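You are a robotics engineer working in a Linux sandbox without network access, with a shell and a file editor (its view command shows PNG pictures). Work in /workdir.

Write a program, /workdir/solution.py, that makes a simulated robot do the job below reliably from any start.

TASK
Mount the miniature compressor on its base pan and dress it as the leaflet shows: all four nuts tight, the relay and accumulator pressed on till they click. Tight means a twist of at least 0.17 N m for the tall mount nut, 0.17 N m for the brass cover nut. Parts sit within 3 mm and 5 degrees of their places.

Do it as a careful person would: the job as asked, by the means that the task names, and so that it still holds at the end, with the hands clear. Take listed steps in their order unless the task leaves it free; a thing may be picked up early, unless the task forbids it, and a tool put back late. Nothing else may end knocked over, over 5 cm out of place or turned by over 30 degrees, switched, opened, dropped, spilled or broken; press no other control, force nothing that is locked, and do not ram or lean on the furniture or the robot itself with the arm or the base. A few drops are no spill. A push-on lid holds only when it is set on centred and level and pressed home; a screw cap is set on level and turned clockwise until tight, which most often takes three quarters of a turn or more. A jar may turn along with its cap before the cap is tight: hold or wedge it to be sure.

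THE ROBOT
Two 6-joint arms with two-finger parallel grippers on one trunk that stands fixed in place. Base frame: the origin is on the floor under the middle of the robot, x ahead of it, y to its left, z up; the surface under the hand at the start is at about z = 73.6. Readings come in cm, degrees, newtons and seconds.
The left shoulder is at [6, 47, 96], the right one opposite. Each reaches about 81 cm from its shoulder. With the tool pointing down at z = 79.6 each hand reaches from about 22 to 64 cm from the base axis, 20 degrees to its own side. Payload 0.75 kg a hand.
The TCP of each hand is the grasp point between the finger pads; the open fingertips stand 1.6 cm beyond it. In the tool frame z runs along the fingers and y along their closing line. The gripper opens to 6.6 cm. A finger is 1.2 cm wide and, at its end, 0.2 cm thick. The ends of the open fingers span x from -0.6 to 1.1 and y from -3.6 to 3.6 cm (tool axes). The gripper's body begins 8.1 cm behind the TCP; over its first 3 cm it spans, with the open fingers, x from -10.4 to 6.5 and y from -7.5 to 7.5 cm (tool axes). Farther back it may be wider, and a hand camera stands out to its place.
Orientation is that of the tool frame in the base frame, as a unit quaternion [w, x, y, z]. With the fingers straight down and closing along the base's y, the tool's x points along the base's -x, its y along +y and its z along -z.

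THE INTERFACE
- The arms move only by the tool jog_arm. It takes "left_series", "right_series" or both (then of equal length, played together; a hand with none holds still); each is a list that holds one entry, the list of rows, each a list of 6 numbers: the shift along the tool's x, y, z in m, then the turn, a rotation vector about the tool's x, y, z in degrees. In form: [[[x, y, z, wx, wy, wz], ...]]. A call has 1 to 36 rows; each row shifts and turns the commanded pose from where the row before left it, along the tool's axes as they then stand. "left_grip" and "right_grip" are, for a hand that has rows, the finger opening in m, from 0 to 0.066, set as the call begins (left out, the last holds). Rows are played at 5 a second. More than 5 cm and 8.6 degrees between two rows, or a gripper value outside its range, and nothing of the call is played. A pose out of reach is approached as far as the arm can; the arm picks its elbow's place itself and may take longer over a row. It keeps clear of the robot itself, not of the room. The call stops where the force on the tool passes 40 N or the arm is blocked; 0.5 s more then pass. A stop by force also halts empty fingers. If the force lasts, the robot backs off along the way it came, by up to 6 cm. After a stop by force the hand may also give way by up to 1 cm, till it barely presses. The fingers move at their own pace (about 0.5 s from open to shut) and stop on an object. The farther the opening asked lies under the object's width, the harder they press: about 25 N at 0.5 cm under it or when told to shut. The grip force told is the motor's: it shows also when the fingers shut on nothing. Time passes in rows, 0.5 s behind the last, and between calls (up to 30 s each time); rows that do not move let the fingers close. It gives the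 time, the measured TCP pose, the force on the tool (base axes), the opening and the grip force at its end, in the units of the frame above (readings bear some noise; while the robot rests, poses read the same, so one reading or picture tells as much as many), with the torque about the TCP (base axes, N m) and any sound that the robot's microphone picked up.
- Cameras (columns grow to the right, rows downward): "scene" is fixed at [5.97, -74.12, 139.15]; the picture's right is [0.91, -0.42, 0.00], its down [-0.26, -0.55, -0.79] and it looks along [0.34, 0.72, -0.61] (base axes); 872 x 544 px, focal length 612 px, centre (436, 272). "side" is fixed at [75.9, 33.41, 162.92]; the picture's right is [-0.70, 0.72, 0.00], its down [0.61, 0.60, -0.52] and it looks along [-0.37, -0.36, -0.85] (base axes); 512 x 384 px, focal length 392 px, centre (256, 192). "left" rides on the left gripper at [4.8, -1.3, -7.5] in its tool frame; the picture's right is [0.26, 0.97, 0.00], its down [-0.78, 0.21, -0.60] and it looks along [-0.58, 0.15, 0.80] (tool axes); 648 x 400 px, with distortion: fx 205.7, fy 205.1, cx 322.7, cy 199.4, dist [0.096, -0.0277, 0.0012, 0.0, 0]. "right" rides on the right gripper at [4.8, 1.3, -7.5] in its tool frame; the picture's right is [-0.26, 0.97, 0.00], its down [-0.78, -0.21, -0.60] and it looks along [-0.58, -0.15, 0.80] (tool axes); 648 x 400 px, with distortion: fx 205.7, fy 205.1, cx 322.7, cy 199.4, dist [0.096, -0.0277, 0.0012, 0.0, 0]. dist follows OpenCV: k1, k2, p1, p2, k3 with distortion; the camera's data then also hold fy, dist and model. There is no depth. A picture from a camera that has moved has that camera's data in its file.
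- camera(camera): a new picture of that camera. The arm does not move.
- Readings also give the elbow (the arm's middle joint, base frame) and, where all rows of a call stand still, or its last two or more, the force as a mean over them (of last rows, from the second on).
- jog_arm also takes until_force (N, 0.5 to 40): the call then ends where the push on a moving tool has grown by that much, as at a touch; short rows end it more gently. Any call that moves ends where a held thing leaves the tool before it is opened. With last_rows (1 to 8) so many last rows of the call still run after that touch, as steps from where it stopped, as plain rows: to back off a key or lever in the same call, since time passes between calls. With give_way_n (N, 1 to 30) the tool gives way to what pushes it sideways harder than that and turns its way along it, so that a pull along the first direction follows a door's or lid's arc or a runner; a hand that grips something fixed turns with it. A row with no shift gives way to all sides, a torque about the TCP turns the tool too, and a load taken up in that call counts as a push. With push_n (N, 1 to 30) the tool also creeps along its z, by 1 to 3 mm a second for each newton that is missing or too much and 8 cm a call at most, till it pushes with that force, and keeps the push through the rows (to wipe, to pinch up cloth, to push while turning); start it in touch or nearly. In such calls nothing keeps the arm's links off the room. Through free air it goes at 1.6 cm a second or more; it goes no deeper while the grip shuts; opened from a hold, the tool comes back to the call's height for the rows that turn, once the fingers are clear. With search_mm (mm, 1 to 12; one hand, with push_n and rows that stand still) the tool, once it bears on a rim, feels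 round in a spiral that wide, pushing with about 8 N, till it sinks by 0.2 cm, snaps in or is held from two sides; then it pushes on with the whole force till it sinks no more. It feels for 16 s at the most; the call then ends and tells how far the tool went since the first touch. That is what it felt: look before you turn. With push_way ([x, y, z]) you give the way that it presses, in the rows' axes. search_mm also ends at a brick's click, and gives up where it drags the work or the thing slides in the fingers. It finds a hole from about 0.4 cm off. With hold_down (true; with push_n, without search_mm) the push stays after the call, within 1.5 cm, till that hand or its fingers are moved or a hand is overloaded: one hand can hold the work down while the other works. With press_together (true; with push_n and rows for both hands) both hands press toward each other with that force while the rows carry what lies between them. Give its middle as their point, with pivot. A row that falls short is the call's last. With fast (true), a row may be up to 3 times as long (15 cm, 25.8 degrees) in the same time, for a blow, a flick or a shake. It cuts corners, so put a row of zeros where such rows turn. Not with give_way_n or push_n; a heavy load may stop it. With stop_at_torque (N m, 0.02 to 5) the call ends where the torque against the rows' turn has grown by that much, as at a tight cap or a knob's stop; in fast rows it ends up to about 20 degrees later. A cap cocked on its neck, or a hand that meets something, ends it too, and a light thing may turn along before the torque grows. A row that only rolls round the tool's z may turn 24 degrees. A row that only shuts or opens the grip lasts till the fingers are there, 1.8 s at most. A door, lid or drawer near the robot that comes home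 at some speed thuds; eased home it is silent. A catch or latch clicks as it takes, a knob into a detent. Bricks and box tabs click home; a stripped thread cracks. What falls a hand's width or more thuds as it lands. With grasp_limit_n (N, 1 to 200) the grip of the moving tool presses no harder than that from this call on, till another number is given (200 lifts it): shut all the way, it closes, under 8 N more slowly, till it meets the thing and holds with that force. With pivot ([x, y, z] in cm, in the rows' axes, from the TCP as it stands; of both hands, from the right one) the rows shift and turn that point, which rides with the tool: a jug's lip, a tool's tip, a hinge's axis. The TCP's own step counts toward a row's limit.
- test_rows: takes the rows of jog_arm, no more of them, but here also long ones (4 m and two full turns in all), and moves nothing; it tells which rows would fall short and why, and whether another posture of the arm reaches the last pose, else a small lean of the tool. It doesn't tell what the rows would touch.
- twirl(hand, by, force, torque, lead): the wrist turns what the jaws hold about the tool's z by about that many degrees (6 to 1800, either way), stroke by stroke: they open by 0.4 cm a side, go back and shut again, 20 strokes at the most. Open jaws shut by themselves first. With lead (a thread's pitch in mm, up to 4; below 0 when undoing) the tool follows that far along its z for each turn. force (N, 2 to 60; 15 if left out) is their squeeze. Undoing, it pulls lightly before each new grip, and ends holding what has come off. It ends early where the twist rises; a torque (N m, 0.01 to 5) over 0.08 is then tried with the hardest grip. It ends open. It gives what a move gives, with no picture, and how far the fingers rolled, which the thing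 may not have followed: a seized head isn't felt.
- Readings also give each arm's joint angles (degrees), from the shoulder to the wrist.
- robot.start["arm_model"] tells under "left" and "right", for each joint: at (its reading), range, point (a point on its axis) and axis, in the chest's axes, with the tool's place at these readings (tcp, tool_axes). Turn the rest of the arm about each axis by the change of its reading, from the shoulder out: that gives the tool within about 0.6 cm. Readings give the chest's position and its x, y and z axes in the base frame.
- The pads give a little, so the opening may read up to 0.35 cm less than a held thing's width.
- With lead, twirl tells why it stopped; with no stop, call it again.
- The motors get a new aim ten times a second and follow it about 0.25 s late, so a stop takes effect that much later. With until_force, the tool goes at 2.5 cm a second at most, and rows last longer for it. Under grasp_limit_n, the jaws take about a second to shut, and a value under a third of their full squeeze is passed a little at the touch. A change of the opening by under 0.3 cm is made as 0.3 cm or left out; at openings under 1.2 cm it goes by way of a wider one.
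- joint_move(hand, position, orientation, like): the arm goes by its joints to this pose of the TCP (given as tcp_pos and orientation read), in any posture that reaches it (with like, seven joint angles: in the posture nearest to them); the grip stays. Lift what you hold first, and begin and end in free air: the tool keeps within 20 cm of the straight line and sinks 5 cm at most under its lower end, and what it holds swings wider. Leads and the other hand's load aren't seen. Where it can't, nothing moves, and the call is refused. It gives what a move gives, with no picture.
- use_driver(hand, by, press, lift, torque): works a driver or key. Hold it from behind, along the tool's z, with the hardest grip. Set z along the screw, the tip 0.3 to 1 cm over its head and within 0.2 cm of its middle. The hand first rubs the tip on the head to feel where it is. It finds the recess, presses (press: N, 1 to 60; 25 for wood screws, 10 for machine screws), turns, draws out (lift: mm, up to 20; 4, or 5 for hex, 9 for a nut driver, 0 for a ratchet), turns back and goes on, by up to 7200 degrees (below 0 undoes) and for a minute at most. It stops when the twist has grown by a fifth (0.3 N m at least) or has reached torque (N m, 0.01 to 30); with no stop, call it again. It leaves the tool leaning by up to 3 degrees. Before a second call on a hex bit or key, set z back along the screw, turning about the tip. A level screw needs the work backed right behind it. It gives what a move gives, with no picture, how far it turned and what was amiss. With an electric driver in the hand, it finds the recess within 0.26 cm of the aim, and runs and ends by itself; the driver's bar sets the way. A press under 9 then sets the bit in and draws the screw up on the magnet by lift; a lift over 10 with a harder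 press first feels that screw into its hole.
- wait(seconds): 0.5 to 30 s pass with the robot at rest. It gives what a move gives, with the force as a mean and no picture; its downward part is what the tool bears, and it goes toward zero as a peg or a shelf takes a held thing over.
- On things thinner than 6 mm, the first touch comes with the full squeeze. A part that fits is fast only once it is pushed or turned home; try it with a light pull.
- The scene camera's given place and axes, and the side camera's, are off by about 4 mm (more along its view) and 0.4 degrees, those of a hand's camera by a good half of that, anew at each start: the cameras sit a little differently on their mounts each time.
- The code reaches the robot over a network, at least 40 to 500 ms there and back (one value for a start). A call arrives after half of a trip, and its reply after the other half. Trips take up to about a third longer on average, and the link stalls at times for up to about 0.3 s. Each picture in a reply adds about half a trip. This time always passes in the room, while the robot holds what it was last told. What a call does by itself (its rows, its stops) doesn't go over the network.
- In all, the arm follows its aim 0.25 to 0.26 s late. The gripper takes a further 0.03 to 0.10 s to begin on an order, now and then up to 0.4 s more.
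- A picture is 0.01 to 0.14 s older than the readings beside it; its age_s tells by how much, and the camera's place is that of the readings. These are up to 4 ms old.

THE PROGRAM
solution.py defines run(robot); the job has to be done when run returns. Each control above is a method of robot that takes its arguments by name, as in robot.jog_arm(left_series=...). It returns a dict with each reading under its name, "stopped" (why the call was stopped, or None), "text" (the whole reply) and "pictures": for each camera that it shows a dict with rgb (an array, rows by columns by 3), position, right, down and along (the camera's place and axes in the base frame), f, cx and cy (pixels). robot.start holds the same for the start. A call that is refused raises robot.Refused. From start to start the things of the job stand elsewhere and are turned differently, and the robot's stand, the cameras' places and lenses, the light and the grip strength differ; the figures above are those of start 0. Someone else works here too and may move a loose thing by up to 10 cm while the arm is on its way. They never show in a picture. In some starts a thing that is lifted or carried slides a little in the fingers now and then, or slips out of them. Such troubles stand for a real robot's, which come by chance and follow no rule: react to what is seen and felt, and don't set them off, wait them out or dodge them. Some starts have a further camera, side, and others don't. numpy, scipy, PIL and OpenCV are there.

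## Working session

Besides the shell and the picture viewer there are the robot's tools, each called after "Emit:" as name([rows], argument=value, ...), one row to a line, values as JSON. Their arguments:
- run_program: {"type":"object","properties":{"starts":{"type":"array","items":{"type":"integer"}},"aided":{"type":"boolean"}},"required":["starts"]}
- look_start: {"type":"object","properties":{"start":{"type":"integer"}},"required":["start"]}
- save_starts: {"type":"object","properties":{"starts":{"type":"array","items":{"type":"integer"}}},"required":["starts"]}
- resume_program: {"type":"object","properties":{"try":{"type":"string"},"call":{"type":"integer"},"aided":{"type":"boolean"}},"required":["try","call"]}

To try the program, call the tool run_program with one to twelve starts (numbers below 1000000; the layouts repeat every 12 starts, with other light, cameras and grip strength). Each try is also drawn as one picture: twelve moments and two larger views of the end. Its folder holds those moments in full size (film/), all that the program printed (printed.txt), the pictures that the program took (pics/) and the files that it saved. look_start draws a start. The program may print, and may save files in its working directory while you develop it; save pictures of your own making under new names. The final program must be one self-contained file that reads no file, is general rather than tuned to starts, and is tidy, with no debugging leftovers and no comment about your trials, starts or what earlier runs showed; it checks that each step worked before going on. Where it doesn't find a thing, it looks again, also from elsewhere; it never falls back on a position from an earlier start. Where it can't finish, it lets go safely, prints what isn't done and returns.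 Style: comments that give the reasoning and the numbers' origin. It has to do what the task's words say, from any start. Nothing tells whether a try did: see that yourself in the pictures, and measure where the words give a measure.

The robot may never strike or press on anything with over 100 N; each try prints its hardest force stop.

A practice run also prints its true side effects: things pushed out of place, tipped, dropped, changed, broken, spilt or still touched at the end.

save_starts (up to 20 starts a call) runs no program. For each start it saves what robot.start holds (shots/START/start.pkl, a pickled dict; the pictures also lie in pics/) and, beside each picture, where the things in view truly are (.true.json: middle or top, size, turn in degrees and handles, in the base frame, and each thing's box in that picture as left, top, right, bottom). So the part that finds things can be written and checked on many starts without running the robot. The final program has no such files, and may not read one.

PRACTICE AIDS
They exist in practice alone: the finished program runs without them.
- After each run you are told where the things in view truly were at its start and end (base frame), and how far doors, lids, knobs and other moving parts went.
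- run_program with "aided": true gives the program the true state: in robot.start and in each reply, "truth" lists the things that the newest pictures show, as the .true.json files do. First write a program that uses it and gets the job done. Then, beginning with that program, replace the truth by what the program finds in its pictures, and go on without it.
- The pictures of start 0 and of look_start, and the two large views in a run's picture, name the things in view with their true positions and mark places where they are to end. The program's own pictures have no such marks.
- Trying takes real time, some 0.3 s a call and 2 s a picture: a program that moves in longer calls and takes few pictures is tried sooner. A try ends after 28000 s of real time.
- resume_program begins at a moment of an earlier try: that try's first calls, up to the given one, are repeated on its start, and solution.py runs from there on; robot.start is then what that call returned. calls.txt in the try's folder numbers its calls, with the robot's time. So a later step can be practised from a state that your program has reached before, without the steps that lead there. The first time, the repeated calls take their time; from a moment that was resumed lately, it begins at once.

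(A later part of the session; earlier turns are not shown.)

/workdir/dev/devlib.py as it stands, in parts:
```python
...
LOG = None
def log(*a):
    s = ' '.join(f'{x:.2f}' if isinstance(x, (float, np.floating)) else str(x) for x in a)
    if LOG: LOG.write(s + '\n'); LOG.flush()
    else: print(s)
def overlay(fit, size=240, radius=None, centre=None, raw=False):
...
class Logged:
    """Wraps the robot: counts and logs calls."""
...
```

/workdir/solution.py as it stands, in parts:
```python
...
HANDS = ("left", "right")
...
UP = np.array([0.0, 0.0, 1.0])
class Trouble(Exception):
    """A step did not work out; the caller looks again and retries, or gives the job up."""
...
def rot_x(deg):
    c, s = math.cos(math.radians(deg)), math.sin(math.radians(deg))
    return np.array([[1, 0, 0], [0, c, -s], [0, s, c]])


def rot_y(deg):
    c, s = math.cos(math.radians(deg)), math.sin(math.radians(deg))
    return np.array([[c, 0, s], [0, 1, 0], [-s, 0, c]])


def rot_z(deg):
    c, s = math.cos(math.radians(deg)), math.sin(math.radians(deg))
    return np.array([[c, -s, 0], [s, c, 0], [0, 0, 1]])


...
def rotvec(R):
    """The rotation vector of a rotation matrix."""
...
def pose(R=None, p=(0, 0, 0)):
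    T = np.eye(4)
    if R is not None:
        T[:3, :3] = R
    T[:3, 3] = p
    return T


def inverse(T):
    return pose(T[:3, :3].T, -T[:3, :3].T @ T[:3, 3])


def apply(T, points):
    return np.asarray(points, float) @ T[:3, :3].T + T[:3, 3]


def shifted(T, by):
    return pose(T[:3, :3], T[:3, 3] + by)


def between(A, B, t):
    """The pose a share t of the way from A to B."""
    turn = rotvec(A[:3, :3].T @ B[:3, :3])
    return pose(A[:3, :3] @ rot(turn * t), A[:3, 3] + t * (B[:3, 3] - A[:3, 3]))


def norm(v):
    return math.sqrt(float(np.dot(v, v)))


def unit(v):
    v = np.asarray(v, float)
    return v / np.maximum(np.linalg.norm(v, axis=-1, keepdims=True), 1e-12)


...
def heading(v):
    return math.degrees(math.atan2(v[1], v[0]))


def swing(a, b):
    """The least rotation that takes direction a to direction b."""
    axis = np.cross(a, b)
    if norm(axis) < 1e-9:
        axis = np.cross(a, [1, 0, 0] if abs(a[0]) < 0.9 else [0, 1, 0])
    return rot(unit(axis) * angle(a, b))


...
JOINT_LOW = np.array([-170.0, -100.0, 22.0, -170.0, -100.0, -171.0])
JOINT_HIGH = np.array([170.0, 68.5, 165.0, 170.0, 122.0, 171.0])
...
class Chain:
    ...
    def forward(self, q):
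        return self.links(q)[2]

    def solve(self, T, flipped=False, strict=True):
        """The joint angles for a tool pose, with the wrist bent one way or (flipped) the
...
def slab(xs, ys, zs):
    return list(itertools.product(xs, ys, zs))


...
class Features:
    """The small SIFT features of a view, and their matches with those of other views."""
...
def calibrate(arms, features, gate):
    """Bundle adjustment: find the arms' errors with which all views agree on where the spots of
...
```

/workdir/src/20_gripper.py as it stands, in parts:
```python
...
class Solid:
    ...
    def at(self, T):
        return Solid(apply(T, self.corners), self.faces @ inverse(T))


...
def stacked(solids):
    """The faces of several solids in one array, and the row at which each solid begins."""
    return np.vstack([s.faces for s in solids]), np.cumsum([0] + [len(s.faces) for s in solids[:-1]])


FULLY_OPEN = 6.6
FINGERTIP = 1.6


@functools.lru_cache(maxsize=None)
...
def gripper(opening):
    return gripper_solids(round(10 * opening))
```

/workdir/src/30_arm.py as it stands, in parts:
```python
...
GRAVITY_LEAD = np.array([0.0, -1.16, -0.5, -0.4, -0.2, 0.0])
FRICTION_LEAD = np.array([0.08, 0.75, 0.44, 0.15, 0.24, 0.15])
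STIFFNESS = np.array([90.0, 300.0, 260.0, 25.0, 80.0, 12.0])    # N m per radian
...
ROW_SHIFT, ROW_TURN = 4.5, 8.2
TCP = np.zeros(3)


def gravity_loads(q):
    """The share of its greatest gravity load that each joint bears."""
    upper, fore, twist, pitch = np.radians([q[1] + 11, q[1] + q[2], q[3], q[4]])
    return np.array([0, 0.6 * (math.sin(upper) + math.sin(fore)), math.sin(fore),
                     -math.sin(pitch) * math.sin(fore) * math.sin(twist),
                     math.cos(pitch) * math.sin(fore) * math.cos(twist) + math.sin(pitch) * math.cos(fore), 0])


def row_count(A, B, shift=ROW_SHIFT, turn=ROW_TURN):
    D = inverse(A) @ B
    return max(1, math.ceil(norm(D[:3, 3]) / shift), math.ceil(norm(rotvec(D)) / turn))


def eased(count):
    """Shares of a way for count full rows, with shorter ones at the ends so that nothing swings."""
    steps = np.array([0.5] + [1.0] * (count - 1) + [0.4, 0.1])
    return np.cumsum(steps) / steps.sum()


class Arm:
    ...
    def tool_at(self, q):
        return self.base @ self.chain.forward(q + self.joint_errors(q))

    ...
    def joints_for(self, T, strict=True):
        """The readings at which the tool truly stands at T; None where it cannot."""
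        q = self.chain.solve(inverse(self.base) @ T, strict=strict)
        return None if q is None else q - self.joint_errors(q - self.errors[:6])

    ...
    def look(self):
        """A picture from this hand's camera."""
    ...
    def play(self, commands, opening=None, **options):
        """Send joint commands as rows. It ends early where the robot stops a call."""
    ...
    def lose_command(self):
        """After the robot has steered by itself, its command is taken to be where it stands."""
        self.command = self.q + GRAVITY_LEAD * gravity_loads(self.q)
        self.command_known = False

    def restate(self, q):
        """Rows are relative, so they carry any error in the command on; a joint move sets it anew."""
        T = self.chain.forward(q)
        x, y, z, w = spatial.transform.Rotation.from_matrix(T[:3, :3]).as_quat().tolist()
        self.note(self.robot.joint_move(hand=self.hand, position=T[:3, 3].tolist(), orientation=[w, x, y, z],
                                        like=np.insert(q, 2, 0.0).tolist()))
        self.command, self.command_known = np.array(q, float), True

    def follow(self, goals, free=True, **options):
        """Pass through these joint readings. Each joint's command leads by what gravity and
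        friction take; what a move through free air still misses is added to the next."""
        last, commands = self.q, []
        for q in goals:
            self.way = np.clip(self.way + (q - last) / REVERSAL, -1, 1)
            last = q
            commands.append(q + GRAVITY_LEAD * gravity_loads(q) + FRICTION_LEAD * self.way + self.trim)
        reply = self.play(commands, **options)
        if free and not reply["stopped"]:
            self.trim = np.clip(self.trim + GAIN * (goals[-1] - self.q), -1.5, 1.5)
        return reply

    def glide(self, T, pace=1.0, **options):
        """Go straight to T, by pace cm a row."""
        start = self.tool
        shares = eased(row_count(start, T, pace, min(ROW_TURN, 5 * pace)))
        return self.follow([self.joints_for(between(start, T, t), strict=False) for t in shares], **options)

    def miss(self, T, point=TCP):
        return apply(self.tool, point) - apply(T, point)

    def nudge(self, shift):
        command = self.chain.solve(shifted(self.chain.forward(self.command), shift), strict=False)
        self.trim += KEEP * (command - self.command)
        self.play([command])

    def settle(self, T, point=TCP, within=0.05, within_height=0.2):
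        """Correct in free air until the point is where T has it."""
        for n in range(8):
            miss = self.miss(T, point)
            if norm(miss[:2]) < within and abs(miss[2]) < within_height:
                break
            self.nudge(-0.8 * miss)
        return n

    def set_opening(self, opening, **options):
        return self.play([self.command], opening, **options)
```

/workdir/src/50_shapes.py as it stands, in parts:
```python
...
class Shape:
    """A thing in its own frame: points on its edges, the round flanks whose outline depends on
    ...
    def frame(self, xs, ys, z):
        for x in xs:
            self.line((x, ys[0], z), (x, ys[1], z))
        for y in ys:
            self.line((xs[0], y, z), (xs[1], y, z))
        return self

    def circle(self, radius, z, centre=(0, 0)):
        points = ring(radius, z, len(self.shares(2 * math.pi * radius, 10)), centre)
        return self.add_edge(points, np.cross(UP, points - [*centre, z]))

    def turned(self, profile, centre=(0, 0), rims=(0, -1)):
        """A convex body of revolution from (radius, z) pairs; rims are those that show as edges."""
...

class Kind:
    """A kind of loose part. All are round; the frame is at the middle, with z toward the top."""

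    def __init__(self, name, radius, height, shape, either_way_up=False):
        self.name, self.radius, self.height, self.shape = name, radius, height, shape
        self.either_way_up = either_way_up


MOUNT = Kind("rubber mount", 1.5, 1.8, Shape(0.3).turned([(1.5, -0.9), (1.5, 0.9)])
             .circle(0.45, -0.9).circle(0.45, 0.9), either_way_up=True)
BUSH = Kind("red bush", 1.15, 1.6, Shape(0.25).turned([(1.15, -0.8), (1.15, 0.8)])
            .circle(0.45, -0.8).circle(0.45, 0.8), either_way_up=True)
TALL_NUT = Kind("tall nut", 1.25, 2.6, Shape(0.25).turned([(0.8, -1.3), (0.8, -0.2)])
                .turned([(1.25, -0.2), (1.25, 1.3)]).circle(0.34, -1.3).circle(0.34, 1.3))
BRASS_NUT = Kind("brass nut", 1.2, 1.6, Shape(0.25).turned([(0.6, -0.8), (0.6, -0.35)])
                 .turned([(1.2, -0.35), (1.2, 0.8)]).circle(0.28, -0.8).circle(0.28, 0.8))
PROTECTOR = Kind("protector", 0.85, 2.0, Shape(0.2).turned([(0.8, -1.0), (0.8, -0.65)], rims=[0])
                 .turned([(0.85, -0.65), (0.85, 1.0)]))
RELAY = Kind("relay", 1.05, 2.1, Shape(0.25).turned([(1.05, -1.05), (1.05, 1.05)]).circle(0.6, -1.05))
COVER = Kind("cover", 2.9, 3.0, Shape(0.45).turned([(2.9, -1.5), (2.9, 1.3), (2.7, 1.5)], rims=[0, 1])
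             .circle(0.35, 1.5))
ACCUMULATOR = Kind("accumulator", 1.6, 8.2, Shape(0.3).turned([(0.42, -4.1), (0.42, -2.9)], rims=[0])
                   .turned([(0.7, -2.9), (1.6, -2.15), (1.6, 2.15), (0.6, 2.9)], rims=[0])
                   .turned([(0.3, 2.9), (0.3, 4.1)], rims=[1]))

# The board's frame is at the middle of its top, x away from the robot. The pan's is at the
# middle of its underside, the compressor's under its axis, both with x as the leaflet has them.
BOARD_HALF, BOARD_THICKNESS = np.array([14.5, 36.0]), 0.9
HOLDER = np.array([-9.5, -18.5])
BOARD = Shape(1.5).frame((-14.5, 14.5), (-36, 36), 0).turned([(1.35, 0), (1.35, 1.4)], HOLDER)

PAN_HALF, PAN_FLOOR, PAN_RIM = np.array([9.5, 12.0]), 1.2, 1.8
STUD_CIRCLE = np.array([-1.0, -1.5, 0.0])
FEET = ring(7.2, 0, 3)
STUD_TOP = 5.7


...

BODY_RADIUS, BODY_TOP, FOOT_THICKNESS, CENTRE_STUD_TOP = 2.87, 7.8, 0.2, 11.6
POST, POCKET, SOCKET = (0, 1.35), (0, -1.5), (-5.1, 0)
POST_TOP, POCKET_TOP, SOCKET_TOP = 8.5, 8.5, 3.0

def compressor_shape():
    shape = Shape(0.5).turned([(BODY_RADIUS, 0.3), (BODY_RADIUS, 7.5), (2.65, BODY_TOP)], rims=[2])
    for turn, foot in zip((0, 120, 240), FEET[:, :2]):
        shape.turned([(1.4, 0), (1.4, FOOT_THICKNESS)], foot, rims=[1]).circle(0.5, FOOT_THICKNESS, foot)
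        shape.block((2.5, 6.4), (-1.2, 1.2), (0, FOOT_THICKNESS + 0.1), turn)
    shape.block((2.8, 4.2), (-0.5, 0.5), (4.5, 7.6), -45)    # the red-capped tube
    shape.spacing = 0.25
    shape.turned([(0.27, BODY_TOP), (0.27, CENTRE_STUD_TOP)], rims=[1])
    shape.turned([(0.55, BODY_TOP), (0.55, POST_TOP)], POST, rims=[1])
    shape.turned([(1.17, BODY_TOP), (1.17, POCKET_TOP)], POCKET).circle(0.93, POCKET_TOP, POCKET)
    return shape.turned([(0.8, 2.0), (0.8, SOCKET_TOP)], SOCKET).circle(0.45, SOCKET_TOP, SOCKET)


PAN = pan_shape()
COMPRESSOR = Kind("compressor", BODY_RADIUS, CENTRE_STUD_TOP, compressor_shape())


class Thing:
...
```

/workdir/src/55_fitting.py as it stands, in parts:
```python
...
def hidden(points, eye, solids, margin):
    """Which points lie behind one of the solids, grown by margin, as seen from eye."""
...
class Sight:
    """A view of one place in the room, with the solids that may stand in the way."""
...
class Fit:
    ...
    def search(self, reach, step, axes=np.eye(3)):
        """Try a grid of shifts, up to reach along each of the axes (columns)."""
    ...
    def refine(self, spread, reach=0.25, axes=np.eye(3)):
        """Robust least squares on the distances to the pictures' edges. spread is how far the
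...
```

View /workdir/v/a.png

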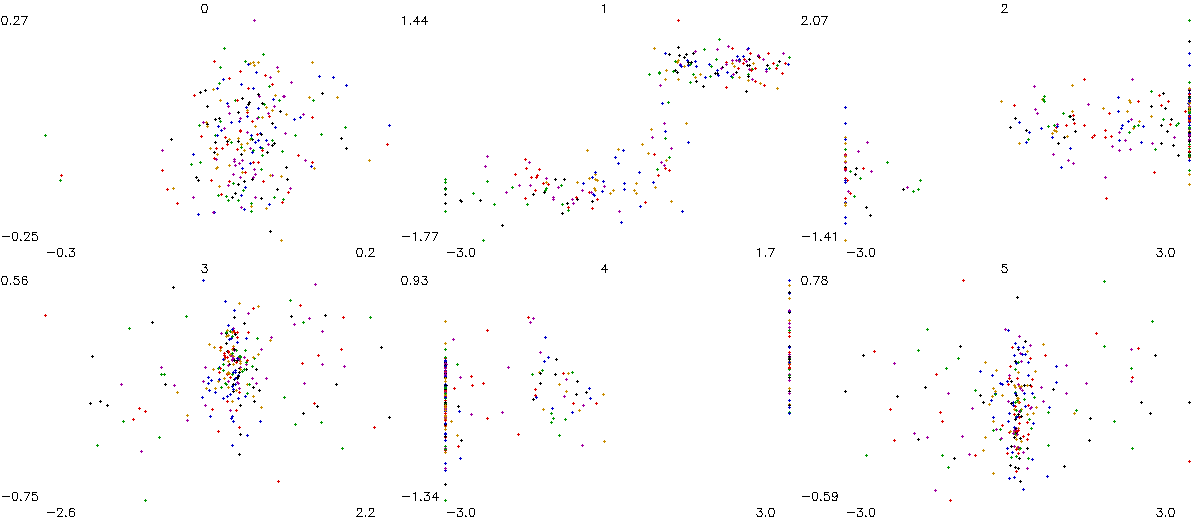

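```bash
cd /workdir; python3 - <<'EOF'
s=open('src/30_arm.py').read()
i=s.index('    def follow(self')
s=s[:i]+'''    def follow(self, goals, free=True, **options):
        """Pass through these joint readings. Each joint's command leads by what gravity and
        friction take; part of what a move through free air still misses is added to the next."""
        last, commands = self.q, []
        for q in goals:
            self.way = np.clip(self.way + (q - last) / 0.2, -1, 1)
            last = q
            commands.append(q + GRAVITY_LEAD * gravity_loads(q) + FRICTION_LEAD * self.way + self.trim)
        reply = self.play(commands, **options)
        if free and not reply["stopped"]:
            self.trim = np.clip(self.trim + 0.4 * (goals[-1] - self.q), -1.5, 1.5)
        return reply

    def glide(self, T, pace=1.0, start=None, **options):
        """Go straight to T, by pace cm a row."""
        start = self.tool if start is None else start
        shares = eased(row_count(start, T, pace, min(ROW_TURN, 5 * pace)))
        return self.follow([self.joints_for(between(start, T, t), strict=False) for t in shares], **options)

    def miss(self, T, point=PAD):
        return apply(self.tool, point) - apply(T, point)

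    def nudge(self, shift):
        command = self.chain.solve(shifted(self.chain.forward(self.command), shift), strict=False)
        self.trim += 0.5 * (command - self.command)
        self.play([command])

    def settle(self, T, point=PAD, within=0.06, within_height=0.2):
        """Correct in free air until the given point of the tool is where T has it. A move
        scatters by 0.7 mm sideways and 2 mm in height, so this takes a few tries."""
        for _ in range(10):
            miss = self.miss(T, point)
            if abs(miss[2]) > within_height:
                self.glide(T, 0.4)
            elif norm(miss[:2]) > within:
                self.nudge(miss * [-0.8, -0.8, 0])
            else:
                break

    def set_opening(self, opening, **options):
        return self.play([self.command] * 2, opening, **options)


'''
s=s.replace("FRICTION_LEAD = np.array([0.08, 0.75, 0.44, 0.15, 0.24, 0.15])","FRICTION_LEAD = np.array([0.08, 0.88, 0.42, 0.12, 0.24, 0.12])").replace("TCP = np.zeros(3)\n","")
s=s.replace("""        self.command = self.q + GRAVITY_LEAD * gravity_loads(self.q)
""","""        self.command = self.q + GRAVITY_LEAD * gravity_loads(self.q) + self.trim
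""")
open('src/30_arm.py','w').write(s)
s=open('src/20_gripper.py').read()
s=s.replace("FINGERTIP = 1.6\n","FINGERTIP = 1.6\nPAD = np.array([0.32, 0.0, 1.15])    # where the fingers take hold, in the tool frame\n")
open('src/20_gripper.py','w').write(s)
s=open('src/50_shapes.py').read()
i=s.index('class Kind'); j=s.index('# The board\'s frame')
s=s[:i]+'''class Kind:
    """A kind of loose part. All are round; the frame is at the middle, with z toward the top.
    holds are the part's poses in the tool frame for the ways to grip it: across its girth at
    grip_height, with the tool leaning by steps of 10 degrees, or by its two ends."""

    def __init__(self, name, radius, height, grip_height, shape, either_way_up=False):
        self.name, self.radius, self.height, self.shape = name, radius, height, shape
        self.either_way_up = either_way_up
        self.foot = np.array([0, 0, -height / 2])
        self.holds = [pose(rot_y(180 + lean), PAD) @ pose(None, -grip_height * UP) for lean in range(0, 360, 10)]
        if height < 3:
            self.holds += [pose(rot_x(90), PAD), pose(rot_x(-90), PAD)]
        self.spins = [pose(rot_z(spin)) for spin in range(0, 360, 15)]

    def width(self, hold):
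        return self.height if abs(hold[1, 2]) > 0.7 else 2 * self.radius


MOUNT = Kind("rubber mount", 1.5, 1.8, 0.2, Shape(0.3).turned([(1.5, -0.9), (1.5, 0.9)])
             .circle(0.45, -0.9).circle(0.45, 0.9), either_way_up=True)
BUSH = Kind("red bush", 1.15, 1.6, 0.25, Shape(0.25).turned([(1.15, -0.8), (1.15, 0.8)])
            .circle(0.45, -0.8).circle(0.45, 0.8), either_way_up=True)
TALL_NUT = Kind("tall nut", 1.25, 2.6, 0.65, Shape(0.25).turned([(0.8, -1.3), (0.8, -0.2)])
                .turned([(1.25, -0.2), (1.25, 1.3)]).circle(0.34, -1.3).circle(0.34, 1.3))
BRASS_NUT = Kind("brass nut", 1.2, 1.6, 0.35, Shape(0.25).turned([(0.6, -0.8), (0.6, -0.35)])
                 .turned([(1.2, -0.35), (1.2, 0.8)]).circle(0.28, -0.8).circle(0.28, 0.8))
PROTECTOR = Kind("protector", 0.85, 2.0, 0.45, Shape(0.2).turned([(0.8, -1.0), (0.8, -0.65)], rims=[0])
                 .turned([(0.85, -0.65), (0.85, 1.0)]))
RELAY = Kind("relay", 1.05, 2.1, 0.3, Shape(0.25).turned([(1.05, -1.05), (1.05, 1.05)]).circle(0.6, -1.05))
COVER = Kind("cover", 2.9, 3.0, 0.3, Shape(0.45).turned([(2.9, -1.5), (2.9, 1.3), (2.7, 1.5)], rims=[0, 1])
             .circle(0.35, 1.5))
ACCUMULATOR = Kind("accumulator", 1.6, 8.2, 0.5, Shape(0.3).turned([(0.42, -4.1), (0.42, -2.9)], rims=[0])
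                   .turned([(0.7, -2.9), (1.6, -2.15), (1.6, 2.15), (0.6, 2.9)], rims=[0])
                   .turned([(0.3, 2.9), (0.3, 4.1)], rims=[1]))

'''+s[j:]
s=s.replace("BODY_RADIUS, BODY_TOP, FOOT_THICKNESS, CENTRE_STUD_TOP = 2.87,","BODY_RADIUS, BODY_TOP, FOOT_THICKNESS, CENTRE_STUD_TOP = 2.9,").replace("= 8.5, 8.5, 3.0","= 8.5, 8.4, 3.25")
s=s.replace("[(BODY_RADIUS, 0.3), (BODY_RADIUS, 7.5), (2.65, BODY_TOP)], rims=[2]","[(2.8, 0.3), (BODY_RADIUS, BODY_TOP)], rims=[1]").replace("(0.55, BODY_TOP), (0.55, POST_TOP)","(0.6, BODY_TOP), (0.6, POST_TOP)")
s=s.replace('''COMPRESSOR = Kind("compressor", BODY_RADIUS, CENTRE_STUD_TOP, compressor_shape())
''','''# Unlike the others, it matters how the compressor is turned about its axis in the hand.
COMPRESSOR = Kind("compressor", BODY_RADIUS, CENTRE_STUD_TOP, 5.5, compressor_shape())
COMPRESSOR.holds = [hold @ spin for hold in COMPRESSOR.holds if hold[2, 2] < -0.4 for spin in COMPRESSOR.spins]
COMPRESSOR.spins, COMPRESSOR.foot = [np.eye(4)], np.zeros(3)
''')
s=s.replace("HOLDER)\n","""HOLDER)
BOARD.skin = np.vstack([BOARD.skin, Shape(0.5).frame((-14.5, 14.5), (-36, 36), 0).points])
""")
open('src/50_shapes.py','w').write(s)
EOF
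cat > src/60_room.py <<'EOF'
# ---------------------------------------------------------------------------------------------
# What is known of the room, and where a hand has space in it.
# ---------------------------------------------------------------------------------------------

class Room:
    def __init__(self):
        self.board, self.pan, self.parts = None, None, []
        self.clutter = np.zeros((0, 3))    # points on the leaflet and on whatever else stands around

    def things(self, without=()):
        return [thing for thing in (self.board, self.pan, *self.parts) if thing and thing not in without]

    def ground(self, points):
        """The height of the board, or of the table beside it, under these points."""
        own = apply(inverse(self.board.T), points)
        beside = (np.abs(own[..., :2]) > BOARD_HALF).any(-1)
        return np.asarray(points)[..., 2] - own[..., 2] - BOARD_THICKNESS * beside

    def sights(self, views, thing, centre=None, radius=None):
        centre = thing.at if centre is None else centre
        radius = radius or np.linalg.norm(thing.shape.skin, axis=1).max()
        return [Sight(view, centre, radius, self.things([thing])) for view in views]


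class Space:
    """The free space for a hand, as the room stands now."""

    def __init__(self, room, without=()):
        self.room = room
        self.points = np.vstack([room.clutter] + [apply(thing.T, thing.shape.skin) for thing in room.things(without)])

    def gaps(self, T, solids):
        """For each solid, given in the tool frame, its distance from everything."""
        own = apply(inverse(T), self.points)
        own = own[(np.abs(own - [-2, 0, -6]) < [16, 13, 20]).all(1)]
        faces, firsts = stacked(solids)
        gaps = np.maximum.reduceat(faces[:, :3] @ own.T + faces[:, 3:], firsts).min(1, initial=20)
        corners = apply(T, np.vstack([solid.corners for solid in solids]))
        firsts = np.cumsum([0] + [len(solid.corners) for solid in solids[:-1]])
        return np.minimum(gaps, np.minimum.reduceat(corners[:, 2] - self.room.ground(corners), firsts))

    def clearance(self, T, opening, load=()):
        """The hand's least distance from everything. Its body is known less well than its
        fingers, and is given 3 mm more."""
        gaps = self.gaps(T, [*gripper(opening), *load])
        gaps[2:6] -= 0.3
        return gaps.min()


def strain(arm, T):
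    """How awkward a tool pose is for an arm: 0 well inside the joints' ranges, infinite out of
    reach. A nearly straight wrist is avoided too, since the forearm spins there."""
    q = arm.joints_for(T)
    if q is None or q[4] < 18:
        return math.inf
    slack = np.minimum(q - np.maximum(JOINT_LOW, [-180] * 4 + [18, -180]), JOINT_HIGH - q)
    return float((np.clip(1 - slack / 20, 0, 1) ** 2).sum()) + 0.3 * (q[5] / 170) ** 2 + (q[3] / 120) ** 2


def opening_for(kind, hold, slack=1.4):
    return min(FULLY_OPEN, kind.width(hold) + slack)


class Stance:
    """A pose of a part, with the best tool pose and its cost for each arm and each hold. The
    tool must also reach the pose that is rise cm higher."""

    def __init__(self, kind, T, space, arms, rise=2.0, most_lean=56, slack=1.4, extra_cost=lambda arm, tool: 0):
        if len(kind.spins) > 1 and abs(T[2, 2]) < 0.99:
            level = unit(np.cross(UP, T[:3, 2]))
            T = pose(np.column_stack([np.cross(level, T[:3, 2]), level, T[:3, 2]]), T[:3, 3])
        self.kind, self.T, self.space, self.arms = kind, T, space, arms
        self.rise, self.most_lean, self.slack, self.extra_cost = rise, most_lean, slack, extra_cost

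    def best_tool(self, arm, hold):
        """(cost, tool pose) for one way of holding the part."""
        options = []
        for tool in self.T @ np.array(self.kind.spins) @ inverse(hold):
            lean = math.degrees(math.acos(max(-1.0, min(1.0, -tool[2, 2]))))
            # The fingers close nearly level, or one of them would meet the ground first.
            if lean <= self.most_lean and abs(tool[2, 1]) < 0.45:
                cost = strain(arm, tool)
                if cost < math.inf:
                    cost = max(cost, strain(arm, shifted(tool, self.rise * UP))) + self.extra_cost(arm, tool)
                    options.append((cost + (lean / 50) ** 2 + 2 * abs(tool[2, 1]), tool))
        best = math.inf, None
        for cost, tool in sorted(options, key=lambda option: option[0]):
            if cost >= best[0]:
                break
            gap = self.space.clearance(tool, opening_for(self.kind, hold, self.slack))
            cost += 8 * max(0.0, 0.4 - gap) if gap > 0.05 else math.inf
            if cost < best[0]:
                best = cost, tool
        return best

    @functools.cached_property
    def costs(self):
        return np.array([[self.best_tool(arm, hold)[0] for hold in self.kind.holds] for arm in self.arms])


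def cheapest_route(start, goals, stops):
    """The first leg (arm, hold, stance) of the cheapest way from start to one of the goals,
    setting the part down and taking it anew at any of the stops. None if there is none."""
    def leg(a, b):
        costs = a.costs + b.costs
        arm, hold = np.unravel_index(costs.argmin(), costs.shape)
        return 1.5 + costs.min(), (a.arms[arm], a.kind.holds[hold], b)

    to_go = dict.fromkeys(goals, 0.0)
    for _ in range(3):
        for stop in stops:
            if stop not in goals:
                to_go[stop] = min(leg(stop, other)[0] + rest for other, rest in to_go.items())
    cost, first = min(((leg(start, other)[0] + rest, leg(start, other)[1]) for other, rest in to_go.items()),
                      key=lambda option: option[0], default=(math.inf, None))
    return first if cost < math.inf else None


EOF
cat > src/70_hands.py <<'EOF'
# ---------------------------------------------------------------------------------------------
# Going about the room, looking at things, taking them and setting them down.
# ---------------------------------------------------------------------------------------------

# Joint angles that hold a hand high and to its own side, out of the other's way.
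PARK = np.array([-10.0, -15.0, 100.0, 0.0, 95.0, 0.0])


class Hands:
    def __init__(self, robot):
        self.robot, self.room = robot, Room()
        self.arms = [Arm(robot, hand) for hand in HANDS]

    def other(self, arm):
        return self.arms[arm is self.arms[0]]

    # Going about

    def way_to(self, arm, goal):
        """Joint readings along the lowest arch to the goal that keeps clear of everything. Low,
        because a part may slip from the fingers."""
        space = Space(self.room, [arm.held])
        load = [solid.at(arm.hold) for solid in arm.held.shape.solids] if arm.held else []
        ends = [arm.q, goal]
        margin = min(1.5, 0.7 * min(space.clearance(arm.tool_at(q), arm.opening, load) for q in ends) - 0.1)
        for lift in (0, 2, 4, 7, 10, 14, 19, 25):
            vias = [arm.joints_for(shifted(arm.tool_at(q), UP * max(0.0, min(
                lift, lift + min(arm.tool_at(end)[2, 3] for end in ends) - arm.tool_at(q)[2, 3]))), strict=False)
                for q in ends]
            vias = np.clip(vias, np.maximum(JOINT_LOW, [-180] * 4 + [15, -180]) - 3, JOINT_HIGH + 3)
            way = []
            for a, b in zip([arm.q, *vias], [*vias, goal]):
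                if np.abs(b - a).max() > 0.3:
                    count = math.ceil(np.abs((b - a) / [3.0, 3.0, 4.0, 5.0, 5.0, 7.0]).max())
                    way += [a + t * (b - a) for t in eased(count)]
            if all(space.clearance(arm.tool_at(q), arm.opening, load) > margin for q in way):
                return way or [goal]
        raise Trouble("no free way for the %s hand" % arm.hand)

    def travel_joints(self, arm, goal):
        if not arm.command_known:
            arm.restate(arm.command)
        if arm.follow(self.way_to(arm, goal))["stopped"]:
            raise Trouble("the %s hand was stopped on its way" % arm.hand)

    def park(self, arm):
        if np.abs(arm.q - PARK).max() > 5:
            self.travel_joints(arm, PARK)

    def travel(self, arm, T):
        self.park(self.other(arm))
        self.travel_joints(arm, np.clip(arm.joints_for(T, strict=False), JOINT_LOW - 5, JOINT_HIGH + 3))

    # Looking

    def viewpoints(self, arm, centre, distance, subject):
        """(strain, tool pose, line of sight) for poses from which this hand's camera sees centre."""
        space, options = Space(self.room, [arm.held]), []
        load = [solid.at(arm.hold) for solid in arm.held.shape.solids] if arm.held else []
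        screens = [solid.at(thing.T) for thing in self.room.things([subject, arm.held]) for solid in thing.shape.solids]
        outward = rot_z(heading(centre - arm.chain.shoulder))
        for lean, roll, off_axis in itertools.product((0, 25, 50), range(-135, 136, 45), (5, 30)):
            R = outward @ rot_y(180 - lean) @ rot_z(roll)
            sight = R @ rot_y(-off_axis)[:, 2]
            eye = centre - distance * sight
            tool = pose(R, eye - R @ arm.mount[:3, 3])
            cost = strain(arm, tool)
            if (cost < math.inf and sight[2] < -0.45 and space.clearance(tool, arm.opening, load) > 1.5
                    and not hidden(centre[None], eye, screens, 0.0)[0]):
                options.append((cost, tool, sight))
        return options

    def look_round(self, centre, subject=None, count=3, distance=15.0, arm=None):
        """Pictures of a place from sides as different as the hand can reach."""
        arm = arm or min(self.arms, key=lambda arm: norm(centre - arm.chain.shoulder))
        for farther in (0, 4, 9, 16):
            options = self.viewpoints(arm, centre, distance + farther, subject)
            if len(options) >= count + 2:
                break
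        if not options:
            raise Trouble("no place from which to look")
        chosen = max(itertools.combinations(options[::1 + len(options) // 22], min(count, len(options))),
                     key=lambda group: min((norm(a[2] - b[2]) for a, b in itertools.combinations(group, 2)), default=0)
                     - 0.05 * sum(option[0] for option in group))
        tools, views = [option[1] for option in chosen], []
        while tools:
            tools.sort(key=lambda tool: -np.abs(arm.joints_for(tool) - arm.q).sum())
            self.travel(arm, tools.pop())
            views.append(arm.look())
        return views

    def refit(self, thing, views, spread, reach=0.45, axes=np.eye(3)):
        """A thing's fit near where it is thought to be."""
        fit = Fit(thing.shape, thing.T, self.room.sights(views, thing))
        fit.search(np.minimum(reach, 2 * np.array(spread[:3])), 0.15, axes).refine(spread, 0.2, axes)
        log("  refit", thing.kind.name if thing.kind else "pan", (fit.T[:3, 3] - thing.at) @ axes, rotvec(fit.T[:3, :3] @ thing.T[:3, :3].T) @ axes, fit.support, fit.count, snap(fit))
        return fit

    def check_hold(self, arm, view=None):
        """See how the part sits in the fingers; it may have slid since it was taken."""
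        part = arm.held
        if abs(arm.opening + 0.15 - part.kind.width(arm.hold)) > 0.45:
            raise Trouble("the %s is not in the fingers" % part.kind.name)
        view = view or arm.look()
        part.T = view.tool @ arm.hold
        fit = self.refit(part, [view], [0.3, 0.05, 0.3, 2, 8, 2], 0.6, view.tool[:3, :3])
        if fit.support < 0.3:
            raise Trouble("the %s does not sit in the fingers as it should" % part.kind.name)
        part.T, arm.hold = fit.T, inverse(view.tool) @ fit.T

    # Taking and setting down

    def take(self, arm, part, hold):
        kind = part.kind
        stance = Stance(kind, part.T, Space(self.room, [] if kind is COMPRESSOR else [part]), self.arms)
        tool = stance.best_tool(arm, hold)[1]
        grip = inverse(part.T) @ tool
        back = (10.0 if kind is COMPRESSOR else 4.0) * unit(UP - 2 * tool[:3, 2])
        self.travel(arm, shifted(tool, back))
        arm.set_opening(max(4.0, opening_for(kind, hold)))
        fit = self.refit(part, [arm.look()], [0.3, 0.3, 0.03, 1, 1, 2])
        if fit.support < 0.3 or norm(fit.T[:3, 3] - part.at) > 0.5:
            raise Trouble("the %s is not where it was" % kind.name)
        part.T = fit.T
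        tool = part.T @ grip
        arm.glide(shifted(tool, 0.55 * back), 0.8, opening=opening_for(kind, hold))
        arm.settle(shifted(tool, 0.55 * back), within=0.15, within_height=0.4)
        arm.glide(shifted(tool, 0.1 * UP), 0.5)
        arm.settle(tool, within=0.1, within_height=0.15)
        log("  take miss", arm.miss(tool))
        arm.held, arm.hold = part, inverse(arm.tool) @ part.T
        arm.hold[1, 3] = 0.0
        arm.set_opening(0.0)
        arm.glide(shifted(arm.tool, 2.5 * UP), 0.5)
        self.check_hold(arm)

    def let_go(self, arm, rise, slack=1.4):
        """Open the fingers and draw them back."""
        part, tool = arm.held, arm.tool
        part.T = tool @ arm.hold
        arm.set_opening(opening_for(part.kind, arm.hold, slack))
        arm.held = None
        arm.glide(shifted(tool, rise * UP), 0.8)

    def set_down(self, arm, stance):
        tool = stance.best_tool(arm, arm.hold)[1]
        if tool is None:
            raise Trouble("the %s has turned in the fingers" % arm.held.kind.name)
        self.travel(arm, shifted(tool, 2.0 * UP))
        arm.glide(shifted(tool, 0.4 * UP), 0.5)
        arm.glide(shifted(tool, -0.1 * UP), 0.2, free=False)
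        log("  set down miss", arm.miss(tool))
        self.let_go(arm, 10.0 if stance.kind is COMPRESSOR else 3.5)


EOF
cat >> dev/devlib.py <<'EOF'
SNAPS=[0]
def snap(fit):
    SNAPS[0]+=1; os.makedirs('snap',exist_ok=True)
    big=fit.shape is COMPRESSOR.shape
    ims=overlay(fit,360 if big or fit.shape is PAN else 200,10 if big else None,[0,0,4] if big else None)
    if ims: cv2.imwrite(f'snap/{SNAPS[0]:03d}.jpg',np.hstack(ims[:4]))
    return f'snap{SNAPS[0]}'
class _P(pickle.Pickler):
    def persistent_id(self,o):
        if isinstance(o,type) and globals().get(o.__name__) is o: return o.__name__
        if type(o) is Kind: return next(k for k,v in globals().items() if v is o)
        if type(o) is Shape: return next((k if v is o else k+'.shape' for k,v in globals().items() if v is o or (type(v) is Kind and v.shape is o)),None)
class _U(pickle.Unpickler):
    def persistent_load(self,k): return eval(k)
def checkpoint(job,name):
    _P(open(f'ck_{job.robot.n}.pkl','wb')).dump(job); log('CHECKPOINT',name,job.robot.n,'cpu',time.process_time())
def restore(path,robot=None):
    job=_U(open(path,'rb')).load()
    if robot: job.robot.__init__(robot,job.robot.n)
    return job
EOF
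cat > dev/e10.py <<'EOF'
SURVEY=[[25,-10,105,0,80,20],[15,-5,115,22,48,65],[45,19,71,-15,100,124],[45,16,88,20,52,75],[55,28,52,-8,108,45],[58,27,74,-32,88,15],[26,18,79,18,95,-55],[52,14,80,-15,62,-75],[55,10,104,-45,66,-105],[35,-15,122,5,40,-145]]
NAMES={'mount nut':TALL_NUT,'rubber mount':MOUNT,'bush':BUSH,'relay':RELAY,'brass':BRASS_NUT,'protector':PROTECTOR,'terminal':COVER,'miniature':COMPRESSOR,'accum':ACCUMULATOR}
def run(robot):
    global LOG; LOG=open('log.txt','w')
    import json
    robot=Logged(robot); J=Hands(robot); views=[]
    for a in J.arms: a.restate(PARK)
    for a in J.arms:
        for q in SURVEY:
            a.restate(np.array(q,float)); a.play([a.command]); views.append(a.look())
        a.restate(PARK)
    F=[Features(v) for v in views]
    for g in (8,1,0.4): spots=calibrate(J.arms,F,g)
    S={}
    import glob
    for f in glob.glob('/workdir/shots/7/pics/*.true.json'):
        for t in json.load(open(f))['things']: S[(t['name'],tuple(t['centre'][:2]))]=t
    S=list(S.values()); R=J.room
    b=[t for t in S if 'board' in t['name']][0]
    B=pose(rot_z(b['yaw']+90),b['centre'][:2]+[b['foot_top_z'][0]+0.9])
    f=Fit(BOARD,B,[Sight(v,B[:3,3],1,[]) for v in views]).search((1.2,1.2,0.6),0.3).refine([1,1,1,1,1,2],0.4); log('board',f.T[:3,3]-B[:3,3],f.support)
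    R.board=Thing(BOARD,f.T); off=f.T[:3,3]-B[:3,3]
    R.pan=Thing(PAN,f.T@pose(None,[4.06,1.5,0])); R.pan.T=J.refit(R.pan,views,[1,1,.02,.05,.05,2]).T
    R.clutter=spots[spots[:,2]>88]
    for t in S:
        for n,k in NAMES.items():
            if n in t['name']:
                p=np.array(t['centre'] if k is not COMPRESSOR else t['handles'][0][:2]+[t['foot_top_z'][0]])+off
                R.parts.append(Thing(k.shape,pose(rot_z(t['yaw']+90),p),k)); R.parts[-1].tilt=t['tilt']
    for p in R.parts:
        sg=R.sights(sorted(views,key=lambda v:norm(v.eye-p.at))[:10],p)
        f=max((Fit(p.shape,pose(r,p.at),sg).search((.3,.3,.15),0.15) for r in ([rot_z(y)@rot_y(p.tilt) for y in range(0,360,15)] if p.tilt else [p.T[:3,:3]])),key=lambda f:f.gain).refine([1,1,1,2,2,5])
        log(p.kind.name,f.T[:3,3],f.T[:3,3]-p.at,f.T[:3,2],f.support); p.T=f.T
    checkpoint(J,'seen')
EOF
cat src/*.py dev/devlib.py dev/e10.py > solution.py
```

```text
(no output)
```

Emit:
run_program(starts=[7])

```text
start 7: the program ran to its end; ended at 71 s after 64 calls; force stops 0; side effects: none; picture: runs/013_start7/film.png
truly, at the start (base frame, cm): miniature compressor middle [41.6, -39.4, 81.3], turned -96.0 degrees; black rubber mount middle [42.7, 4.0, 76.4], turned 0.0 degrees; red rubber bush middle [50.5, 14.3, 76.3], turned -109.0 degrees; black rubber mount middle [48.6, 23.5, 76.0], turned -47.0 degrees; red rubber bush middle [43.5, 18.9, 76.3], turned 150.0 degrees; black rubber mount middle [35.4, 6.4, 76.0], turned -133.0 degrees; red rubber bush middle [56.0, 2.6, 76.3], turned -103.0 degrees; overload protector middle [22.6, -36.1, 75.6], turned 17.0 degrees; round terminal cover middle [22.8, -44.9, 76.6], turned 163.0 degrees; tall mount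 nut middle [59.7, 16.0, 76.8], turned -11.0 degrees; tall mount nut middle [40.4, 13.7, 76.8], turned -144.0 degrees; tall mount nut middle [67.7, 13.4, 76.8], turned -30.0 degrees; suction accumulator middle [26.8, -16.0, 76.1], turned 177.0 degrees; blue start relay middle [47.8, 5.7, 76.5], turned 105.0 degrees; brass cover nut middle [31.4, -7.6, 75.4], turned 174.0 degrees; beige kit board middle [46.0, -14.2, 75.7], turned -104.0 degrees
truly, at the end (base frame, cm): miniature compressor middle [41.6, -39.4, 81.3], turned -96.0 degrees; black rubber mount middle [42.7, 4.0, 76.4], turned 0.0 degrees; red rubber bush middle [50.5, 14.3, 76.3], turned -109.0 degrees; black rubber mount middle [48.6, 23.5, 76.0], turned -47.0 degrees; red rubber bush middle [43.5, 18.9, 76.3], turned 150.0 degrees; black rubber mount middle [35.4, 6.4, 76.0], turned -133.0 degrees; red rubber bush middle [56.0, 2.6, 76.3], turned -103.0 degrees; overload protector middle [22.6, -36.1, 75.6], turned 17.0 degrees; round terminal cover middle [22.8, -44.9, 76.6], turned 163.0 degrees; tall mount nut middle [59.7, 16.0, 76.8], turned -11.0 degrees; tall mount nut middle [40.4, 13.7, 76.8], turned -144.0 degrees; tall mount nut middle [67.7, 13.4, 76.8], turned -30.0 degrees; suction accumulator middle [26.8, -16.0, 76.1], turned 177.0 degrees; blue start relay middle [47.8, 5.7, 76.5], turned 105.0 degrees; brass cover nut middle [31.4, -7.6, 75.4], turned 174.0 degrees; folded work shirt middle [34.7, -70.5, 77.5], turned -103.0 degrees
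```

```bash
cd /workdir; grep -v '#' runs/013_start7/log.txt
```

```text
calibration 8 500 209 0.28 [ 29  10  12  72  79 147  57 143  26  47  89  49  27  92 185 145  27  47  25  23]
calibration 1 689 298 0.45 [ 51  30  27 107 109 179  79 178  40  82 104  62  37 122 222 172  41  66  30  37]
calibration 0.40 583 316 0.31 [ 48  28  25 107 111 189  70 180  36  77 110  65  36 118 234 181  32  60  31  29]
board [ 0.44 -0.46 -0.09] 0.65
  refit pan [-0.1   0.04  0.02] [-0.03 -0.02 -0.03] 0.66 3271 snap1
compressor [ 40.49 -39.66  75.43] [-0.25  0.1   0.01] [-0.  0.  1.] 0.66
rubber mount [43.23  3.61 76.38] [0.09 0.08 0.07] [-0. -0.  1.] 0.80
red bush [51.07 13.85 76.35] [0.13 0.02 0.14] [0.01 0.01 1.  ] 0.76
rubber mount [49.33 23.05 75.96] [0.29 0.01 0.05] [0.1  0.37 0.92] 0.75
red bush [44.12 18.57 76.32] [0.18 0.13 0.11] [ 0.01 -0.01  1.  ] 0.74
rubber mount [35.93  6.12 76.09] [0.09 0.18 0.18] [-0.43  0.11  0.9 ] 0.79
red bush [56.48  2.11 76.35] [ 0.04 -0.03  0.14] [ 0.02 -0.01  1.  ] 0.78
protector [ 22.72 -36.44  75.27] [-0.31  0.12 -0.25] [-0.01 -0.    1.  ] 0.62
cover [ 22.82 -45.18  76.46] [-0.42  0.18 -0.05] [-0.18 -0.07  0.98] 0.67
tall nut [60.28 15.49 76.81] [ 0.14 -0.04  0.1 ] [ 0.03 -0.01  1.  ] 0.60
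tall nut [41.   13.47 76.77] [0.16 0.23 0.06] [ 0.03 -0.04  1.  ] 0.53
tall nut [68.25 12.9  76.87] [ 0.11 -0.04  0.16] [-0.01  0.01  1.  ] 0.60
accumulator [ 27.1  -16.27  76.14] [-0.14  0.2   0.13] [0.05 1.   0.04] 0.63
relay [48.3   5.26 76.58] [0.06 0.02 0.17] [-0. -0.  1.] 0.78
brass nut [31.82 -7.9  75.33] [-0.02  0.16  0.02] [-0.01  0.    1.  ] 0.63
CHECKPOINT seen 64 cpu 5.41
```

```bash
cd /workdir; cat >> src/70_hands.py <<'EOF'
    def free_spots(self, part, keep_out=None):
        """Places on the board with room round them: some that both hands reach, some near each."""
        board, size = self.room.board, {COMPRESSOR: 6.5, ACCUMULATOR: 3.0}.get(part.kind, part.kind.radius)
        spots = apply(board.T, slab(*[np.arange(size + 1.5 - half, half - size - 1.5, 1.5) for half in BOARD_HALF], [0]))
        points = Space(self.room, [part]).points
        points = points[apply(inverse(board.T), points)[:, 2] > 0.1]
        free = spatial.cKDTree(points[:, :2]).query(spots[:, :2])[0] - size
        if keep_out:
            free = np.minimum(free, keep_out(spots) - size)
        reaches = np.array([np.linalg.norm((spots - arm.chain.shoulder)[:, :2], axis=1) for arm in self.arms])
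        chosen = []
        for reach in (reaches.max(0), *reaches):
            worth = np.where(free > 2.2, np.minimum(free, 5.0) - 0.5 * np.maximum(0, np.abs(reach - 48) - 4), -np.inf)
            for _ in range(3):
                for spot in chosen:
                    worth[np.linalg.norm(spots - spot, axis=1) < 4] = -np.inf
                if worth.max() > -np.inf:
                    chosen.append(spots[worth.argmax()])
        return chosen

    def stops(self, part, lying, keep_out=None):
        """Stances in which a part can be set down on its way."""
        kind, space = part.kind, Space(self.room, [part])
        if lying:
            rests = [pose(rot_z(yaw) @ rot_y(90), kind.radius * UP) for yaw in range(0, 360, 45)]
        else:
            rests = [pose(rot_z(yaw), -kind.foot) for yaw in range(0, 360, 30 if kind is COMPRESSOR else 360)]
        return [Stance(kind, pose(self.room.board.T[:3, :3], spot) @ rest, space, self.arms)
                for spot in self.free_spots(part, keep_out) for rest in rests]

    def fetch(self, part, goal):
        """Get the part into a hand that can bring it to the goal, by way of the board if it has to
        change hands or be turned over. Returns that arm."""
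        for _ in range(5):
            start = Stance(part.kind, part.T, Space(self.room, [] if part.kind is COMPRESSOR else [part]), self.arms)
            stops = self.stops(part, False)
            leg = cheapest_route(start, [goal], stops) or cheapest_route(start, [goal], stops + self.stops(part, True))
            if not leg:
                raise Trouble("no way to bring the %s to its place" % part.kind.name)
            arm, hold, stance = leg
            log("LEG", part.kind.name, part.at, arm.hand, hold[:3, 2], "goal" if stance is goal else "stop", stance.T[:3, 3], stance.T[:3, 2], "cpu", time.process_time())
            self.take(arm, part, hold)
            if stance is goal:
                return arm
            self.set_down(arm, stance)
        raise Trouble("the %s does not get nearer to its place" % part.kind.name)


EOF
python3 - <<'EOF'
s=open('/workdir/src/70_hands.py').read()
s=s.replace("else 3.5)\n\n\n    def free_spots","else 3.5)\n\n    def free_spots")
open('/workdir/src/70_hands.py','w').write(s)
EOF
cat > dev/xlib.py <<'EOF'
def begin(robot,path):
    global LOG; LOG=open('log.txt','w')
    return restore('/workdir/runs/'+path,robot)
def hover(J,part,parent,seat,entry,most_lean=25,slack=1.0):
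    goal=Stance(part.kind,parent.T@seat,Space(J.room,[part]),J.arms,rise=entry+3,most_lean=most_lean,slack=slack)
    a=J.fetch(part,goal); tool=goal.best_tool(a,a.hold)[1]
    J.travel(a,shifted(tool,UP*(entry+3)))
    v=a.look(); J.check_hold(a,v); parent.T=J.refit(parent,[v],[.3,.3,.02,.05,.05,1]).T
    T=parent.T@seat; P=tool@a.hold
    if part.kind is not COMPRESSOR: T=pose(swing(P[:3,2],T[:3,2])@P[:3,:3],T[:3,3])
    tool=T@inverse(a.hold); pt=apply(a.hold,part.kind.foot)
    a.glide(shifted(tool,UP*(entry+.5)),0.5); a.settle(shifted(tool,UP*(entry+.45)),pt); log('above',a.miss(tool,pt))
    return a,tool,pt
def near(J,kind,p): return min((t for t in J.room.parts if t.kind is kind),key=lambda t:norm(t.at[:2]-p))
EOF
cat > dev/e11.py <<'EOF'
def run(robot):
    J=begin(robot,'013_start7/ck_64.pkl'); R=J.room
    for p,i in (([43,4],1),([36,6],2),([49,23],0)):
        m=near(J,MOUNT,p)
        a,tool,pt=hover(J,m,R.pan,pose(None,STUD_CIRCLE+FEET[i]+UP*2.1),4.5)
        for h in (3.5,2,0.8,-0.1):
            a.glide(shifted(tool,UP*h),0.3,free=False); log('h',h,a.miss(tool,pt))
        J.let_go(a,6,1.0); m.T=J.refit(m,[a.look()],[.3,.3,.3,2,2,2]).T
        checkpoint(J,'mount')
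EOF
cat src/*.py dev/devlib.py dev/xlib.py dev/e11.py > solution.py
```

```text
(no output)
```

Emit:
resume_program(try="013_start7", call=64)

```text
start 7: the program ran to its end; ended at 241 s after 90 calls; force stops 0; side effects: none; picture: runs/014_start7/film.png
truly, at the start (base frame, cm): miniature compressor middle [41.6, -39.4, 81.3], turned -96.0 degrees; black rubber mount middle [42.7, 4.0, 76.4], turned 0.0 degrees; red rubber bush middle [50.5, 14.3, 76.3], turned -109.0 degrees; black rubber mount middle [48.6, 23.5, 76.0], turned -47.0 degrees; red rubber bush middle [43.5, 18.9, 76.3], turned 150.0 degrees; black rubber mount middle [35.4, 6.4, 76.0], turned -133.0 degrees; red rubber bush middle [56.0, 2.6, 76.3], turned -103.0 degrees; overload protector middle [22.6, -36.1, 75.6], turned 17.0 degrees; round terminal cover middle [22.8, -44.9, 76.6], turned 163.0 degrees; tall mount nut middle [59.7, 16.0, 76.8], turned -11.0 degrees; tall mount nut middle [40.4, 13.7, 76.8], turned -144.0 degrees; tall mount nut middle [67.7, 13.4, 76.8], turned -30.0 degrees; suction accumulator middle [26.8, -16.0, 76.1], turned 177.0 degrees; blue start relay middle [47.8, 5.7, 76.5], turned 105.0 degrees; brass cover nut middle [31.4, -7.6, 75.4], turned 174.0 degrees; beige kit board middle [46.0, -14.2, 75.7], turned -104.0 degrees
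truly, at the end (base frame, cm): miniature compressor middle [41.6, -39.4, 81.3], turned -96.0 degrees; black rubber mount middle [47.0, -8.1, 77.6], turned -46.0 degrees; red rubber bush middle [50.5, 14.3, 76.3], turned -109.0 degrees; black rubber mount middle [55.9, -16.7, 77.6], turned 140.0 degrees; red rubber bush middle [43.5, 18.9, 76.3], turned 150.0 degrees; black rubber mount middle [43.9, -20.1, 77.6], turned -31.0 degrees; red rubber bush middle [56.0, 2.6, 76.3], turned -103.0 degrees; overload protector middle [22.6, -36.1, 75.6], turned 17.0 degrees; round terminal cover middle [22.8, -44.9, 76.6], turned 163.0 degrees; tall mount nut middle [59.7, 16.0, 76.8], turned -11.0 degrees; tall mount nut middle [40.4, 13.7, 76.8], turned -144.0 degrees; tall mount nut middle [67.7, 13.4, 76.8], turned -30.0 degrees; suction accumulator middle [26.8, -16.0, 76.1], turned 177.0 degrees; blue start relay middle [47.8, 5.7, 76.5], turned 105.0 degrees; brass cover nut middle [31.4, -7.6, 75.4], turned 174.0 degrees; base pan middle [50.3, -13.7, 78.3], turned -104.0 degrees
```

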